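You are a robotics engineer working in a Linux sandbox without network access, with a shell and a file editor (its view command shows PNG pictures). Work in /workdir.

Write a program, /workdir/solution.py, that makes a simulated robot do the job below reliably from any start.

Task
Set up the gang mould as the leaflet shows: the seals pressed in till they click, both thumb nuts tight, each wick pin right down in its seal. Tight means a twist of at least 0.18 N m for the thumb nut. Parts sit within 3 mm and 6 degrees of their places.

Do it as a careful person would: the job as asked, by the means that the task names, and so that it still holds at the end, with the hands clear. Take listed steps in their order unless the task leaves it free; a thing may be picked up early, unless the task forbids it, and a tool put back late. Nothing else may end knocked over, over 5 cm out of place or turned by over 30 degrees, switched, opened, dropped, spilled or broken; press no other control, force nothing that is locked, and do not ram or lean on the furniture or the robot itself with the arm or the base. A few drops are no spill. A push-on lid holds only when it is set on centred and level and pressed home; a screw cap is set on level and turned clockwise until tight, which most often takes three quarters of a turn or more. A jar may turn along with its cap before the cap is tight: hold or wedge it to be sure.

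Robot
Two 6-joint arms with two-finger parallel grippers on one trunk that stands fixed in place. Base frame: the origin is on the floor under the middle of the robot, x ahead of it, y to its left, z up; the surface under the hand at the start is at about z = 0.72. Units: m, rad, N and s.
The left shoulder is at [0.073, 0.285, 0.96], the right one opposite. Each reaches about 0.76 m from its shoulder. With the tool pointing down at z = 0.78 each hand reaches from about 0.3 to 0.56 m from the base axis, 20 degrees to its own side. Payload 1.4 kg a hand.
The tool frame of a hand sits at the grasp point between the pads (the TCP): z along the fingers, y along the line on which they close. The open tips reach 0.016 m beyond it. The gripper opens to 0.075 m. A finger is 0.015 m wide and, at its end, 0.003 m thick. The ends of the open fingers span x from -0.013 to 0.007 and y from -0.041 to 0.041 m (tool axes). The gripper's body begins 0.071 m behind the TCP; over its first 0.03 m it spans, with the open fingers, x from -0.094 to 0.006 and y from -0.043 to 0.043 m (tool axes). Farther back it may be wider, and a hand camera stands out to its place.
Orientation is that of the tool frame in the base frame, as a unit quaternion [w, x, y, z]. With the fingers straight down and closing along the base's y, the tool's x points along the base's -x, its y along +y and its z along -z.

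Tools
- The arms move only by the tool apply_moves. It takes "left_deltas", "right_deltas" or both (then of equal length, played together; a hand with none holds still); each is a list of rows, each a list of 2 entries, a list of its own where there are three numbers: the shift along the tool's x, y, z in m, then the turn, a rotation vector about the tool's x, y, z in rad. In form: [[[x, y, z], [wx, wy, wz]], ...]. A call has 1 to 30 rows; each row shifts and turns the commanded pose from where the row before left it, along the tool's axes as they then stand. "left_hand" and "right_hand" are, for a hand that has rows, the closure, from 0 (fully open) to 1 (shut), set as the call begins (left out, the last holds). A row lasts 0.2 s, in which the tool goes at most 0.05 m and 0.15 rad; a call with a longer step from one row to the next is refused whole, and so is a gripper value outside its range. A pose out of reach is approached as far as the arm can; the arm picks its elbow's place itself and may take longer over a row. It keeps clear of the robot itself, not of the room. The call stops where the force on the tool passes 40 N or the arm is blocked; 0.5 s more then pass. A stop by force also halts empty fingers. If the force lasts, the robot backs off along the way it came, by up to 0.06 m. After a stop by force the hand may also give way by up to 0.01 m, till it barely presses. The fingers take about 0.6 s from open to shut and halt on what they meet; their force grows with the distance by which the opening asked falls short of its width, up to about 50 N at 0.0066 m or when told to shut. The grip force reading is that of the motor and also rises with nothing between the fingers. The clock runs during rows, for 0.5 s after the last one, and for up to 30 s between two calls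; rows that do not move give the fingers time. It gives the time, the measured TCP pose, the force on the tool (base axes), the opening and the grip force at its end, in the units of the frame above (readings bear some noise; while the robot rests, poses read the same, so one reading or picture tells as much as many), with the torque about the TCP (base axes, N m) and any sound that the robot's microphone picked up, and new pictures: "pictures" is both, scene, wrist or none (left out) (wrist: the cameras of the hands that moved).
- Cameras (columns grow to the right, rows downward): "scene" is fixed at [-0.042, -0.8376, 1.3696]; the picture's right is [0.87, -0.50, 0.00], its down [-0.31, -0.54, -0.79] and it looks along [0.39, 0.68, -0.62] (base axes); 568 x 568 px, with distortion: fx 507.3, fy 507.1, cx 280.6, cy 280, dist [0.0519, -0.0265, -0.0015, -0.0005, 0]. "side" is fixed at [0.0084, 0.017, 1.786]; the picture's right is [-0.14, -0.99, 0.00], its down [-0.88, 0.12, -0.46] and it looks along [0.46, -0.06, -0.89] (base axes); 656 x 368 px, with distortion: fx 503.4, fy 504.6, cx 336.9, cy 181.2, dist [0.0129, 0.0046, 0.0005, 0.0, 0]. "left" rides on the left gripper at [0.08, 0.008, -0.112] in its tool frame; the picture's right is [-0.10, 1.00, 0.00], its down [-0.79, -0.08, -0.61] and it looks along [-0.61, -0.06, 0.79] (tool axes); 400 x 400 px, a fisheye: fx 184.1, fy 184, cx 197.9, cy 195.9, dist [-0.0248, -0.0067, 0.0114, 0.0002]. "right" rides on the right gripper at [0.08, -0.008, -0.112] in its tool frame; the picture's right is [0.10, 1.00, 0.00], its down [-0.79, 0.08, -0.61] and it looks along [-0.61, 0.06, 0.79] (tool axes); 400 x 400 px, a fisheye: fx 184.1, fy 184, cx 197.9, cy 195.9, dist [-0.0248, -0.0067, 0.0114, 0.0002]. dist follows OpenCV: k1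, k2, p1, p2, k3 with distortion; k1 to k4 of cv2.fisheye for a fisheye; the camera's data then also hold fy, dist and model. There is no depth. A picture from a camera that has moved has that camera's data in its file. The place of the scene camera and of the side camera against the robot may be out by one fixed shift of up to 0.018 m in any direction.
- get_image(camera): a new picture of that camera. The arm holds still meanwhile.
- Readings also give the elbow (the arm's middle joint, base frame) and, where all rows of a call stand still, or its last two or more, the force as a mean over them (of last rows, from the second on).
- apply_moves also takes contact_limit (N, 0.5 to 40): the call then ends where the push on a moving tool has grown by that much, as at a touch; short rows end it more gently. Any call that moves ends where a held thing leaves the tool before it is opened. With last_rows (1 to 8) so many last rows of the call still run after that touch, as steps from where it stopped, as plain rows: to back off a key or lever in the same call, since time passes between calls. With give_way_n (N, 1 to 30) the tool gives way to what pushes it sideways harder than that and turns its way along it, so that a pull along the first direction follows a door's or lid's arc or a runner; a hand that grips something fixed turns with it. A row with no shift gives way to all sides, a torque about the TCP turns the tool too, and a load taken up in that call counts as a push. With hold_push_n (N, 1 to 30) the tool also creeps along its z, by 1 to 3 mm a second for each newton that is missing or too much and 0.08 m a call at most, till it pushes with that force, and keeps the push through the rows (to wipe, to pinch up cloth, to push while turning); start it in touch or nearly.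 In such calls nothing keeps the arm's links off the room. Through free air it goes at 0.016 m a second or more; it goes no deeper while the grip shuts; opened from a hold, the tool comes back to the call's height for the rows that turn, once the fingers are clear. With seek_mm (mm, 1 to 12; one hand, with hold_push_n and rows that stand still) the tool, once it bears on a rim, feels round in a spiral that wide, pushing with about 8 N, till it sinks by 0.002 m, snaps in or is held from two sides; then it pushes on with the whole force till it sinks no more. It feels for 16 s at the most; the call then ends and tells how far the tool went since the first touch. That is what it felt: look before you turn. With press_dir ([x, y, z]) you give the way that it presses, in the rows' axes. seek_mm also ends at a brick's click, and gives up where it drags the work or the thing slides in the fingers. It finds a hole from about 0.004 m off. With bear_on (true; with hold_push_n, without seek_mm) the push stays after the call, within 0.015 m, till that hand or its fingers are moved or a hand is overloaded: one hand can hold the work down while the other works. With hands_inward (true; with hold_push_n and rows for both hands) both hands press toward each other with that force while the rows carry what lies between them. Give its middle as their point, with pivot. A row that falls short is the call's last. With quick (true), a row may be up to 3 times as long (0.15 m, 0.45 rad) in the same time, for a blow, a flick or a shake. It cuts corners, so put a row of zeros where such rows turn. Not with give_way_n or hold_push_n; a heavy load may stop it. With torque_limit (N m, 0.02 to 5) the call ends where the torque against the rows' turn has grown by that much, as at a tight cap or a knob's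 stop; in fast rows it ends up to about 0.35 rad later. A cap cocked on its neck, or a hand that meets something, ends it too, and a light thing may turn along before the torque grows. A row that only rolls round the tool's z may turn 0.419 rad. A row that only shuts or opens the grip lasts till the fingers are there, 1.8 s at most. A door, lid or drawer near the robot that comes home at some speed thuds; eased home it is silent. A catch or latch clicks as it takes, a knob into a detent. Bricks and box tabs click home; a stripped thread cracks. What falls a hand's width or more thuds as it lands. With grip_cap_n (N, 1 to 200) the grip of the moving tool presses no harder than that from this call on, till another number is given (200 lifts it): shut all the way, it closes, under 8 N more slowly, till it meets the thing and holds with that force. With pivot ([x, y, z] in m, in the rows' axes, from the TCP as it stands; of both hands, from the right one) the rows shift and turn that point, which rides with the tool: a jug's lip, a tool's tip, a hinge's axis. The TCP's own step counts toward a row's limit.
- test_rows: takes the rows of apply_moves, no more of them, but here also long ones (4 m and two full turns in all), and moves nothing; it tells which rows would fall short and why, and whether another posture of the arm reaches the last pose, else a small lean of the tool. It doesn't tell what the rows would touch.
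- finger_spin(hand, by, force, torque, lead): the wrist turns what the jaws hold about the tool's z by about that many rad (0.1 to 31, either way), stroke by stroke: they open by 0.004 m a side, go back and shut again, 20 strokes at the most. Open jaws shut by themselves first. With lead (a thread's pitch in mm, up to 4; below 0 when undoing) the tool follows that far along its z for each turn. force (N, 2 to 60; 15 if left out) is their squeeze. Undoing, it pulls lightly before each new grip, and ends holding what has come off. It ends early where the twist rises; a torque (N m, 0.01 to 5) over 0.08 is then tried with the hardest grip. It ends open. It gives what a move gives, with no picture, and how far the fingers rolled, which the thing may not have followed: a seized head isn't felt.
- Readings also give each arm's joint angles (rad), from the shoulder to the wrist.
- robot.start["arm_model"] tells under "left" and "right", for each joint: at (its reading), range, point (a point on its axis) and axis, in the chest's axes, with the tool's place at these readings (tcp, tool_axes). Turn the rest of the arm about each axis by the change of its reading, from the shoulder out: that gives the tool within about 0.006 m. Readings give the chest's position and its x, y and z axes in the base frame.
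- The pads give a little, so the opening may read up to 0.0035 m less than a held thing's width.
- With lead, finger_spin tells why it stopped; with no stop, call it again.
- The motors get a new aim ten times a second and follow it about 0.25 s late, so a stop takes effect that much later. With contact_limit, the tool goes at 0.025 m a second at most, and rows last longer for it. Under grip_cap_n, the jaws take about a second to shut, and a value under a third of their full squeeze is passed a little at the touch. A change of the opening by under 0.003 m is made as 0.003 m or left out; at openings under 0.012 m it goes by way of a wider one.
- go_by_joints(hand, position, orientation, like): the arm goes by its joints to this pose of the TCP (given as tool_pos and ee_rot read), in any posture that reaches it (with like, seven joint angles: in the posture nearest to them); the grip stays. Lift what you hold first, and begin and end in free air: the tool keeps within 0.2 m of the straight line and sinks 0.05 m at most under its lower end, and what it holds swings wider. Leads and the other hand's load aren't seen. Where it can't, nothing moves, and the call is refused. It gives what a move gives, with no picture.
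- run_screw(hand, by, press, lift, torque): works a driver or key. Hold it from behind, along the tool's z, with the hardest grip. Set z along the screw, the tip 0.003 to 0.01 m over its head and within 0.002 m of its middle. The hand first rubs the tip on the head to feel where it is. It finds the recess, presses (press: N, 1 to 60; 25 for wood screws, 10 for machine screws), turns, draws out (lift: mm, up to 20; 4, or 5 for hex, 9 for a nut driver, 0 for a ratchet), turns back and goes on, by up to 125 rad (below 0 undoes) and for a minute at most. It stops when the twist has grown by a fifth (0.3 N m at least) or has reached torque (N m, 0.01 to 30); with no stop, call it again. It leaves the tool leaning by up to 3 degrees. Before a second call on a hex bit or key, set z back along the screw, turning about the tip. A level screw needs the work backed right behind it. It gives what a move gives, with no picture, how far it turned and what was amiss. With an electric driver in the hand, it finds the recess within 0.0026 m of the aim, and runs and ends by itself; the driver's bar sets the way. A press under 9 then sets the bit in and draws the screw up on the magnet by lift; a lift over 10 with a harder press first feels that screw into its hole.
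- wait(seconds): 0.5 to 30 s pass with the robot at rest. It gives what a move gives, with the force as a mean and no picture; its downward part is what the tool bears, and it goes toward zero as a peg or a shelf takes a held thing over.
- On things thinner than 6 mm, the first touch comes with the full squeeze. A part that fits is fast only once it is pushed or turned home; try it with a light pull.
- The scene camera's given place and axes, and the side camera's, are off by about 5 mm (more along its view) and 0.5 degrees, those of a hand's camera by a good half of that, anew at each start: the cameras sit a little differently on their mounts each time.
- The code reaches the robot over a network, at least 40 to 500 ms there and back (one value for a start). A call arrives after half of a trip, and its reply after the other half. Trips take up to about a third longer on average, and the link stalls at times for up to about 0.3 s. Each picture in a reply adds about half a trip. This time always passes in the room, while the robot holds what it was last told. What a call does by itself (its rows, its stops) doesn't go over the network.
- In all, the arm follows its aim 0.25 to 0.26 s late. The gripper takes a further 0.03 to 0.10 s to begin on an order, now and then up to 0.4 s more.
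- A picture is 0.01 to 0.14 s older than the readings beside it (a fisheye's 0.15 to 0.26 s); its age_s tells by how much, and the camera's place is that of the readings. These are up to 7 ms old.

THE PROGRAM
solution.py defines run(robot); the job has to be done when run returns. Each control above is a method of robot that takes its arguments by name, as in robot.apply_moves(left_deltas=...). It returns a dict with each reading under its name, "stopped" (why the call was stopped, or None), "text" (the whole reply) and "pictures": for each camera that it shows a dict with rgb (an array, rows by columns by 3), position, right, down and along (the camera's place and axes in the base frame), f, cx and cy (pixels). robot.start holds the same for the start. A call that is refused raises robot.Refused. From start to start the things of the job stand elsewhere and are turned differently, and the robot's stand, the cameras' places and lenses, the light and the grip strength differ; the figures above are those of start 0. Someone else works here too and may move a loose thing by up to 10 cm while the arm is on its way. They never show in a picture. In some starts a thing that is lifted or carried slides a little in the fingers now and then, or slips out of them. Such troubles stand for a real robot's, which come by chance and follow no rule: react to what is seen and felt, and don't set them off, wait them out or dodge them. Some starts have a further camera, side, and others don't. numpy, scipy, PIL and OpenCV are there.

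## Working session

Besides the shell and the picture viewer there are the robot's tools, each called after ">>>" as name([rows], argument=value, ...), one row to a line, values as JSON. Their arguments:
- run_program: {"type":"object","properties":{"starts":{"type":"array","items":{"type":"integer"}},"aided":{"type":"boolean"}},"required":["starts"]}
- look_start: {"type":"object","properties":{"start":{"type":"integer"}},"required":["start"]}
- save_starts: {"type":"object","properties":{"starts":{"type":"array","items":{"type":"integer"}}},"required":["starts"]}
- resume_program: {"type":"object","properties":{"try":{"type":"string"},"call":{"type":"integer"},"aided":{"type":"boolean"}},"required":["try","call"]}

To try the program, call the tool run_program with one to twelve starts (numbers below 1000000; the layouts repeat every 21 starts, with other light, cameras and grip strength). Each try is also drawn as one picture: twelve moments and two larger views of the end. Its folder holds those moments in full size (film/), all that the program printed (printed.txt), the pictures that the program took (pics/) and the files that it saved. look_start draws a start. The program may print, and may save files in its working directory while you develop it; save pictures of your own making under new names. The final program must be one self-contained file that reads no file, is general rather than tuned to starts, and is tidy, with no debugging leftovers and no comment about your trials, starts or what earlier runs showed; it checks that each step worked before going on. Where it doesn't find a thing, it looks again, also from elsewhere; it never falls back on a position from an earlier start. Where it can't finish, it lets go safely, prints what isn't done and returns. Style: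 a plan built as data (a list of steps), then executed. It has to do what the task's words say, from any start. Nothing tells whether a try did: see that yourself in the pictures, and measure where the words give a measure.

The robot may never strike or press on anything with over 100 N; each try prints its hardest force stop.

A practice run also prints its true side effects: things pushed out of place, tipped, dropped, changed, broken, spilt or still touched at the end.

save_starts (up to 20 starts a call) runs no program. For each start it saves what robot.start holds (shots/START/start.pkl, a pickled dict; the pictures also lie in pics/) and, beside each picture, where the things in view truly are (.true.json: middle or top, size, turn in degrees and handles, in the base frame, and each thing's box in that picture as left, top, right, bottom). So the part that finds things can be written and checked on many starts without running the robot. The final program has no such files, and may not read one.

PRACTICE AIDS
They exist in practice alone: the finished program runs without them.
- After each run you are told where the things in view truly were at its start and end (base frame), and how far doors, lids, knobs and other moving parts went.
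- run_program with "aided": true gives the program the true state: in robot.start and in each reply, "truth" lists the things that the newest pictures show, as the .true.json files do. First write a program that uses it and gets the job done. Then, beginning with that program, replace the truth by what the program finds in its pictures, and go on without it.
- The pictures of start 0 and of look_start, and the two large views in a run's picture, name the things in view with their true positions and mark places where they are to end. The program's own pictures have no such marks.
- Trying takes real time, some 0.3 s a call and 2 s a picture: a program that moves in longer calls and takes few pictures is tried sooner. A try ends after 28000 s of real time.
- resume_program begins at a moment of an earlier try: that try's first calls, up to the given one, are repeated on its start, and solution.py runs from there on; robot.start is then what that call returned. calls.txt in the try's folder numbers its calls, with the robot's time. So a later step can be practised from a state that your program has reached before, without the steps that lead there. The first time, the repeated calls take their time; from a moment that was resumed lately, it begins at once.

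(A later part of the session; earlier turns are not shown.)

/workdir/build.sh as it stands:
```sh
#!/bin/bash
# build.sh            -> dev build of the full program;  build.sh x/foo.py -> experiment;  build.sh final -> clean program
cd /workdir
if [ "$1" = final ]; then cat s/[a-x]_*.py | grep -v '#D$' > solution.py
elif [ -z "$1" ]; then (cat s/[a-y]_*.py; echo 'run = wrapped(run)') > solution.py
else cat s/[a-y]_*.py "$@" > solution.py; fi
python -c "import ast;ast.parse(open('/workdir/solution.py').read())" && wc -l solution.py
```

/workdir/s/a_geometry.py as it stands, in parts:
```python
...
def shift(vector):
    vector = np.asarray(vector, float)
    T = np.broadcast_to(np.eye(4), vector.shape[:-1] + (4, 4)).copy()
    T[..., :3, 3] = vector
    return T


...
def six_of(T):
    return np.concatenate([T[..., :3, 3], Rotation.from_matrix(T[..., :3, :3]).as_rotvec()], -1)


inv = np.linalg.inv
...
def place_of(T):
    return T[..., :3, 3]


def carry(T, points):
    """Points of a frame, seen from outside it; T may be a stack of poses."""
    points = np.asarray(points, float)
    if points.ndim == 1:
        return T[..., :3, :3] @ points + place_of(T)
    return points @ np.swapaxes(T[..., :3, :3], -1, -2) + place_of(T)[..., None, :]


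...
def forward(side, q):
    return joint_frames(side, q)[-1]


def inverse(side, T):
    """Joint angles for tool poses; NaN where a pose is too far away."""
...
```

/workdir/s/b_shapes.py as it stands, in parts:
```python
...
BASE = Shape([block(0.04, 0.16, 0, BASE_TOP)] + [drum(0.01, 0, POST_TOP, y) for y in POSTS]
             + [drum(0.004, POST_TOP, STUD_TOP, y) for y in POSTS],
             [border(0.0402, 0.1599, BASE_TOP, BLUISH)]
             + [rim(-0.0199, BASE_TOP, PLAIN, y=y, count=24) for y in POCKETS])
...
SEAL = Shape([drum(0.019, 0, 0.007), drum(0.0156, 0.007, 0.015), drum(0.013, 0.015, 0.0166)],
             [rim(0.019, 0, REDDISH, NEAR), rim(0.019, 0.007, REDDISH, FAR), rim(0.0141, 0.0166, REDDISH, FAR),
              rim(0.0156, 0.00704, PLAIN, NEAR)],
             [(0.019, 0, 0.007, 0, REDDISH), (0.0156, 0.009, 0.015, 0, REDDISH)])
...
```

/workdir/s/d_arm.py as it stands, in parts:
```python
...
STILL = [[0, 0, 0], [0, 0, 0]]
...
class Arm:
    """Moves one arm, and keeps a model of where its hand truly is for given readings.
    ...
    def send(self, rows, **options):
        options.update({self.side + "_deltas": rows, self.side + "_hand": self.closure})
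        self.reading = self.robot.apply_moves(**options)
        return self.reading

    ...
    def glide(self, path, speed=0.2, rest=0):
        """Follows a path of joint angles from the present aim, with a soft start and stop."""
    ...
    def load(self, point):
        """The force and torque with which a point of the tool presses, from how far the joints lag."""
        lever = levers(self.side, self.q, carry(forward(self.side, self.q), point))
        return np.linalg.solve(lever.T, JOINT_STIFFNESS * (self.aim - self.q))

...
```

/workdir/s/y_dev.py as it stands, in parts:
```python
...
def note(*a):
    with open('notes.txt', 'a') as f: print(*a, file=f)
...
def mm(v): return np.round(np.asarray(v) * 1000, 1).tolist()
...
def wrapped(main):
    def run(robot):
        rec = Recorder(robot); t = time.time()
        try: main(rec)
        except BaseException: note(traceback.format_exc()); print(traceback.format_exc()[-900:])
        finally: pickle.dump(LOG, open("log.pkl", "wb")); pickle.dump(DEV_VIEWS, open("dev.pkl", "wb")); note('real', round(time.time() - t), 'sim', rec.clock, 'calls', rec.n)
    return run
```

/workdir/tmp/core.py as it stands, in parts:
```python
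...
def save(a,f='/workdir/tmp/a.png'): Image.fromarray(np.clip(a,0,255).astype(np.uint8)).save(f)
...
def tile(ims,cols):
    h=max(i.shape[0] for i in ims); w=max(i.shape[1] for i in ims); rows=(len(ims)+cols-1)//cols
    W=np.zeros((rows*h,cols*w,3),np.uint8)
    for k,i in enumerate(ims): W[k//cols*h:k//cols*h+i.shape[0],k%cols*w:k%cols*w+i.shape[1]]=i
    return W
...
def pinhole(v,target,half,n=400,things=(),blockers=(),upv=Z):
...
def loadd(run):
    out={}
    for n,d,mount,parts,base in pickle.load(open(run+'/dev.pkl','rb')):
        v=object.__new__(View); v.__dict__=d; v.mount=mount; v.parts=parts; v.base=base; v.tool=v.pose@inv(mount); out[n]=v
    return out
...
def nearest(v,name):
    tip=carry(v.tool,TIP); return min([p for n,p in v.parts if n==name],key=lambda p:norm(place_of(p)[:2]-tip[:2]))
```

```bash
cd /workdir && cut -c1-250 runs/010_start9/notes.txt | grep -v '^  File\|^    \S\|^     ' | head -70
```

```text
resumed /workdir/runs/007_start9/ck/0036_63.80_surveyed.pkl 63.8
seal [1.29, 30.0, -80.0, -70.0, 0.43]
   look 2 (254, 0.9, [2.1, -1.8, -0.2])
   locate seal 61 0.87 [1.1, -1.8, -0.2]
   look 4 (258, 0.88, [-0.2, 0.4, 0.3])
   locate seal 61 0.95 [-0.6, 0.8, 0.9]
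   settle 0 [-1.3, 1.1, -1.7] [-2.6, 3.7, 5.7, -7.5, 5.3, 2.1] [0.0, -0.0, 0.0, 0.0, -0.0, -0.0]
   settle 1 [-0.3, 0.7, -1.6] [4.0, 7.0, 0.8, -4.2, -5.4, -3.9] [0.0, -0.0, 0.0, 0.0, -0.0, -0.0]
   gripped 31.2 26.1
   look 9 (290, 0.93, [-1.0, -0.8, 0.1])
   hold 40 0.55 [-0.9, 0.0, 0.9, -0.3, 10.5, 0.2]
   look 11 (186, 0.89, [-0.9, -0.4, 0.9])
   hold 41 0.51 [-0.2, 0.1, 0.5, -0.1, -5.3, -0.0]
   steer [0.6, 1.0, 14.0] [-14.5, 8.1]
   settle 0 [-0.8, 1.3, 1.1] [0.8, -10.4, 16.0, -5.1, 0.0, -0.8] [0.0, -0.0, 0.0, 0.0, -0.0, -0.0]
   settle 1 [-1.1, 2.2, -3.6] [1.2, -1.3, 15.7, -9.1, 1.4, -1.0] [0.0, -0.0, 0.0, 0.0, -0.0, -0.0]
   settle 2 [0.0, -0.4, 0.9] [-0.7, 0.8, -5.5, 4.8, 0.7, 0.6] [-0.8, 0.9, -11.0, 6.4, -1.0, 0.7]
   look 15 (182, 0.87, [-1.2, -0.3, 0.8])
   hold 48 0.85 [0.8, -0.1, -1.0, 1.3, -13.4, -0.6]
   steer [-1.2, 0.6, 1.0] [-3.0, 11.6]
   settle 0 [1.1, 0.9, 2.5] [3.4, -6.0, 3.2, 0.5, -3.6, -1.4] [0.0, -0.0, -0.0, 0.0, -0.0, -0.0]
   settle 1 [0.5, -0.4, 1.4] [-0.8, -7.2, 10.3, -9.4, 3.3, 2.8] [0.0, -0.0, -0.0, 0.0, -0.0, -0.0]
   settle 2 [0.3, 0.5, 0.8] [1.4, 1.4, -6.7, 7.2, -0.7, 1.5] [0.5, 5.0, -7.2, 6.6, -2.3, -1.9]
   look 19 (181, 0.88, [-0.6, -1.2, 1.3])
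   hold 48 0.83 [0.2, -0.0, -0.3, 0.8, -2.2, -0.5]
   steer [0.2, -0.2, 1.7] [0.9, 2.1]
   down [-1.2, -0.4, 3.4] [1.8, 1.0] [5.3, -4.37, -0.97] [-7.7, 7.7, 1.7]
   2 [0.4, 1.6, 1.5] [1.5, -0.5] [3.78, -3.82, -2.47] [-10.0, 6.7, 4.2]
   5 [0.1, 1.7, 0.7] [0.2, -2.6] [7.29, -6.6, -5.21] [-3.0, 2.6, 4.9]
   10 [-2.1, 0.9, -1.2] [-4.3, -4.9] [29.25, -24.29, -9.4] [-7.5, 6.0, 10.3]
   15 [-1.4, 3.0, -3.7] [-0.3, -6.8] [26.06, -22.16, -14.0] [-0.9, 2.3, 15.2]
   ! 25 stops so far: 1
   ! 25 stopped in row 2 (left hand): the arm was blocked; the commanded pose is now the measured one
Traceback (most recent call last):
<run_path>.Trouble: the left arm stopped: stopped in row 2 (left hand): the arm was blocked; the commanded pose is now the measured one

real 67 sim 106.7 calls 61
```

```bash
cd /workdir && cat > tmp/v1.py <<'E'
exec(open('/workdir/tmp/core.py').read())
D=loadd('runs/010_start9'); ims=[]
L=pickle.load(open('runs/010_start9/log.pkl','rb'))
for e in L[20:26]:
    r=e[2]; print(np.array(e[1]['left_deltas']).sum(0).ravel(), len(e[1]['left_deltas']), r['clock'], r['left_tool_pos'], r['left_joint angles'], r['left_wrist_force'], r['left_gripper_width'])
for n in (4,9,19):
    v=D[n]; p=nearest(v,'seal'); ims.append(pinhole(v,carry(p,[0,0,.009]),.04,420,[(SEAL,p),(BASE,v.base)]))
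ims+= [D[n].rgb for n in (4,9,19)]
save(tile(ims,3))
E
python tmp/v1.py
```

```text
[ 0.0037  0.0009  0.0066 -0.0039 -0.     -0.0021] 2 100.0 [0.4706, -0.1108, 0.7626] [0.737, 1.211, 0.0, 0.833, 0.648, 1.297, -0.387] [-7.7, 7.7, 1.7] 0.0353
[ 0.0127 -0.0023  0.006   0.0079  0.0345 -0.009 ] 1 101.2 [0.4723, -0.1089, 0.7607] [0.733, 1.215, 0.0, 0.831, 0.646, 1.299, -0.389] [-10.0, 6.7, 4.2] 0.0353
[ 0.0187 -0.0033  0.0092  0.0119  0.0519 -0.0131] 2 102.4 [0.4719, -0.1088, 0.7599] [0.733, 1.216, 0.0, 0.829, 0.648, 1.3, -0.391] [-3.0, 2.6, 4.9] 0.0353
[ 0.0306 -0.0056  0.0154  0.0201  0.0867 -0.0209] 2 103.8 [0.4696, -0.1095, 0.758] [0.738, 1.21, 0.0, 0.852, 0.63, 1.306, -0.389] [-7.5, 6.0, 10.3] 0.0353
[ 0.0297 -0.0054  0.0157  0.0204  0.087  -0.0196] 2 105.0 [0.4704, -0.1075, 0.7555] [0.735, 1.213, 0.0, 0.852, 0.63, 1.306, -0.391] [-0.9, 2.3, 15.2] 0.0355
[ 0.0288 -0.0053  0.016   0.0206  0.0872 -0.0183] 2 106.7 [0.4724, -0.1119, 0.7602] [0.735, 1.208, 0.0, 0.852, 0.616, 1.297, -0.391] [1.4, -0.1, 0.3] 0.0353
```

View /workdir/tmp/a.png

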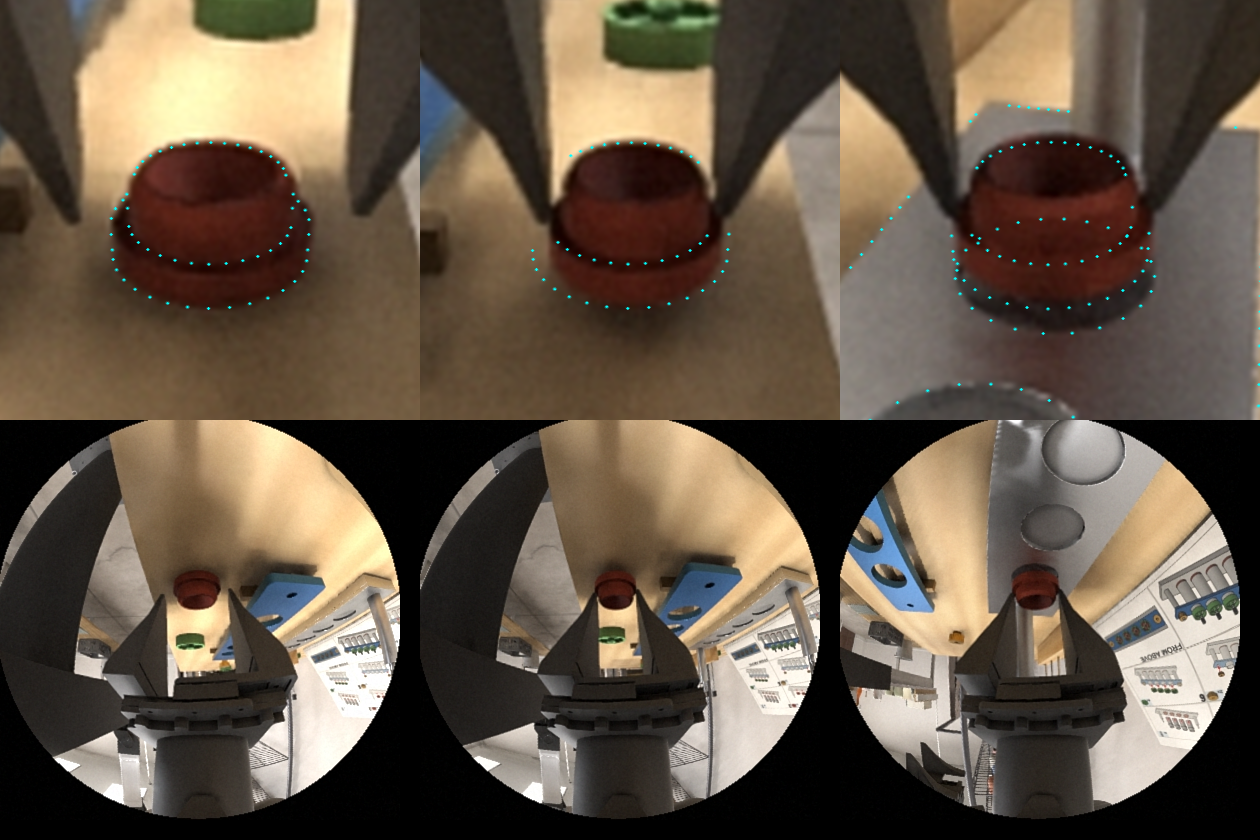

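```bash
cd /workdir && python - <<'E'
exec(open('/workdir/tmp/core.py').read())
L=pickle.load(open('runs/010_start9/log.pkl','rb'))
for i,e in enumerate(L[5:14],5):
    r=e[2]; print(i,{k:v for k,v in e[1].items() if 'deltas' not in k}, r['clock'], r['left_gripper_width'], r['left_grasp_force'], r['left_tool_pos'])
print(L[25][2]['text'])
print([ (t['name'],t['centre']) for t in L[9][2]['truth']], L[19][2]['truth'][0])
E
```

```text
5 {'left_hand': 0.31999999999999995} 73.9 0.0509 0.0 [0.2591, 0.0946, 0.7445]
6 {'left_hand': 0.31999999999999995} 76.1 0.0509 0.0 [0.2601, 0.0942, 0.7446]
7 {'grip_cap_n': 30, 'left_hand': 1.0} 78.1 0.0312 26.1 [0.2593, 0.0946, 0.7444]
8 {'left_hand': 1.0} 79.2 0.0312 26.2 [0.2593, 0.0965, 0.7549]
9 {'pictures': 'wrist', 'left_hand': 1.0} 80.2 0.0312 25.9 [0.2588, 0.0966, 0.7547]
10 {'left_hand': 1.0} 83.7 0.0312 25.9 [0.4702, -0.1082, 0.7805]
11 {'pictures': 'wrist', 'left_hand': 1.0} 84.8 0.0312 25.9 [0.4708, -0.1083, 0.7817]
12 {'left_hand': 1.0} 86.1 0.0312 26.1 [0.4696, -0.1082, 0.769]
13 {'left_hand': 1.0} 88.3 0.0312 26.2 [0.4694, -0.1074, 0.7643]
clock: 106.7
left_tool_pos: [0.4724, -0.1119, 0.7602]
left_ee_rot: [0.202, 0.541, 0.798, -0.17]
left_wrist_force: [1.4, -0.1, 0.3]
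left_moment: [-0.04, -0.08, -0.02]
left_gripper_width: 0.0353
left_grasp_force: 32.2
left_joint angles: [0.735, 1.208, 0.0, 0.852, 0.616, 1.297, -0.391]
left_elbow: [0.2579, 0.1208, 1.054]
right_tool_pos: [0.2719, -0.3599, 0.9817]
right_ee_rot: [-0.001, 0.001, 1.0, -0.002]
right_wrist_force: [-0.6, 0.5, -0.9]
right_moment: [0.0, -0.02, -0.01]
right_gripper_width: 0.075
right_grasp_force: 0.1
right_joint angles: [-0.229, -0.035, 0.0, 1.854, 1.323, 1.574, -0.225]
right_elbow: [0.0711, -0.3021, 1.2241]
left joints allow a turn about the tool's z of: [1.571, -2.443]
chest position: [-0.0, -0.0001, 0.96]
chest axes: [[1.0, 0.0, 0.0], [0.0, 1.0, 0.0], [0.0, 0.0, 1.0]]
stops so far: 1
stopped in row 2 (left hand): the arm was blocked; the commanded pose is now the measured one
[('mould tube', [0.404, 0.394, 0.772]), ('centring cap', [0.636, -0.354, 0.729]), ('wick pin', [0.559, -0.266, 0.797]), ('mould tube', [0.335, 0.217, 0.772]), ('centring cap', [0.486, -0.396, 0.729]), ('wick pin', [0.559, -0.312, 0.797]), ('mould tube', [0.5, 0.3, 0.772]), ('centring cap', [0.263, -0.065, 0.729]), ('wick pin', [0.56, -0.357, 0.797]), ('mould tube', [0.689, 0.257, 0.772]), ('centring cap', [0.402, -0.477, 0.729]), ('wick pin', [0.561, -0.404, 0.797]), ('clamp plate', [0.34, -0.035, 0.736]), ('tip seal', [0.263, 0.09, 0.739]), ('tip seal', [0.306, 0.341, 0.729]), ('tip seal', [0.468, 0.211, 0.729])] {'name': 'mould tube', 'centre': [0.404, 0.394, 0.772], 'size': [0.046, 0.046, 0.104], 'yaw': 115.0, 'tilt': 0, 'foot_top_z': [0.72, 0.824]}
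```

```bash
cd /workdir && tail -3 runs/010_start9/calls.txt && cat > x/e3.py <<'E'
def main(robot):
    a = Arm(robot, 'left'); a.closure = 1.0; q0 = a.q; T0 = forward('left', q0)
    def st(s): note(s, mm(place_of(forward('left', a.q)) - place_of(T0)), mm(six_of(inv(forward('left', a.q)) @ forward('left', a.aim))), a.reading['left_wrist_force'], a.reading['left_moment'], mm(a.opening))
    for k in range(2, 14):
        try: a.glide([inverse('left', shift([0, 0, -.01 * k]) @ T0)], .1); st(k)
        except Trouble as e: note(k, e); break
    a.glide([q0]); st('back')
    note([t for t in a.send([STILL], pictures='wrist')['truth'] if 'seal' in t['name']][0])
run = wrapped(main)
E
./build.sh x/e3.py
```

```text
59 103.8 s apply_moves
60 105.0 s apply_moves
61 106.7 s apply_moves
1154 solution.py
```

>>> resume_program(try="010_start9", call=61, aided=true)

```text
start 9: the program ran to its end; ended at 120 s after 12 calls; force stops 1, the hardest at 40 N; side effects: gm seal1 is still touched; picture: runs/011_start9/film.png
truly, at the start (base frame, m): mould tube middle [0.404, 0.394, 0.772], turned 115.0 degrees; centring cap middle [0.636, -0.354, 0.729], turned 35.0 degrees; wick pin middle [0.559, -0.266, 0.797], turned -90.0 degrees; mould tube middle [0.335, 0.217, 0.772], turned -16.0 degrees; centring cap middle [0.486, -0.396, 0.729], turned -82.0 degrees; wick pin middle [0.559, -0.312, 0.797], turned -90.0 degrees; mould tube middle [0.5, 0.3, 0.772], turned -168.0 degrees; centring cap middle [0.263, -0.065, 0.729], turned -88.0 degrees; wick pin middle [0.56, -0.357, 0.797], turned -90.0 degrees; mould tube middle [0.689, 0.257, 0.772], turned 151.0 degrees; centring cap middle [0.402, -0.477, 0.729], turned 43.0 degrees; wick pin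 middle [0.561, -0.404, 0.797], turned -90.0 degrees; clamp plate middle [0.34, -0.035, 0.736], turned -90.0 degrees; tip seal middle [0.266, 0.09, 0.729], turned -69.0 degrees; tip seal middle [0.306, 0.341, 0.729], turned 119.0 degrees; tip seal middle [0.468, 0.211, 0.729], turned -86.0 degrees
truly, at the end (base frame, m): mould tube middle [0.404, 0.394, 0.772], turned 115.0 degrees; centring cap middle [0.636, -0.354, 0.729], turned 35.0 degrees; wick pin middle [0.559, -0.266, 0.797], turned -90.0 degrees; mould tube middle [0.335, 0.217, 0.772], turned -16.0 degrees; centring cap middle [0.486, -0.396, 0.729], turned -82.0 degrees; wick pin middle [0.559, -0.312, 0.797], turned -90.0 degrees; mould tube middle [0.5, 0.3, 0.772], turned -168.0 degrees; centring cap middle [0.263, -0.065, 0.729], turned -88.0 degrees; wick pin middle [0.56, -0.357, 0.797], turned -90.0 degrees; mould tube middle [0.689, 0.257, 0.772], turned 151.0 degrees; centring cap middle [0.402, -0.477, 0.729], turned 43.0 degrees; wick pin middle [0.561, -0.404, 0.797], turned -90.0 degrees; clamp plate middle [0.34, -0.035, 0.736], turned -90.0 degrees; tip seal middle [0.475, -0.116, 0.741], turned -56.0 degrees; tip seal middle [0.306, 0.341, 0.729], turned 119.0 degrees; tip seal middle [0.468, 0.211, 0.729], turned -86.0 degrees
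```

```bash
cd /workdir && cut -c1-250 runs/011_start9/notes.txt
```

```text
   ! 1 stops so far: 1
2 [0.0, 0.1, -1.9] [9.1, 0.9, 15.6, 0.9, -3.1, 1.0] [-3.8, 2.7, 6.6] [0.08, 0.02, 0.0] 35.3
   ! 2 stops so far: 1
3 [0.3, 0.4, -2.4] [13.7, 1.0, 23.9, 0.9, -3.1, 1.0] [-3.0, 3.7, 10.3] [0.15, -0.04, 0.0] 35.3
   ! 3 stops so far: 1
4 [-0.3, -0.2, -3.3] [18.7, 2.2, 31.5, 2.3, -1.1, 2.3] [-8.5, 8.4, 14.2] [0.13, -0.14, -0.03] 35.3
   ! 4 stops so far: 1
5 [0.6, 0.6, -3.7] [23.2, 1.7, 40.0, 1.5, -0.1, 5.4] [-3.6, 3.7, 16.6] [0.28, 0.03, 0.03] 35.3
   ! 5 stops so far: 1
6 [0.0, -0.2, -4.1] [28.6, 3.3, 47.9, -5.1, 1.6, 4.2] [-5.5, 7.4, 18.4] [0.17, -0.13, -0.04] 35.3
   ! 6 stops so far: 1
7 [-0.3, -0.7, -4.7] [33.7, 4.6, 55.7, -9.0, 2.5, 7.0] [-8.1, 8.4, 21.5] [0.19, -0.06, -0.03] 35.5
   ! 7 heard: snap
   ! 7 stops so far: 1
8 [-0.8, -0.7, -6.6] [37.3, 6.6, 62.9, -21.1, -2.8, 13.3] [-11.7, 12.7, 23.8] [0.15, -0.18, -0.08] 35.5
   ! 8 stops so far: 1
9 [-0.8, -0.9, -7.5] [41.9, 7.9, 70.7, -22.6, -5.1, 22.4] [-12.6, 13.7, 27.0] [0.1, -0.1, -0.1] 35.5
   ! 9 stops so far: 1
10 [-0.9, -1.3, -8.1] [47.0, 10.4, 78.3, -35.5, -1.7, 32.2] [-14.5, 15.4, 30.6] [0.21, -0.06, -0.04] 35.5
   ! 10 stops so far: 2, the hardest at 40 N
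   ! 10 stopped in row 1 (left hand): the force on the tool passed its limit at 40 N (the readings are from after the stop); the commanded pose is now the measured one
11 the left arm stopped: stopped in row 1 (left hand): the force on the tool passed its limit at 40 N (the readings are from after the stop); the commanded pose is now the measured one
   ! 11 stops so far: 2, the hardest at 40 N
back [-0.5, -0.9, -1.9] [-0.5, 0.6, -2.0, -20.9, 19.2, 24.1] [8.1, -6.2, 0.5] [-0.13, 0.53, 0.0] 35.5
   ! 12 stops so far: 2, the hardest at 40 N
{'name': 'tip seal', 'centre': [0.475, -0.116, 0.741], 'size': [0.038, 0.038, 0.018], 'yaw': -57.0, 'tilt': 0, 'foot_top_z': [0.732, 0.75]}
real 23 sim 119.3 calls 12
```

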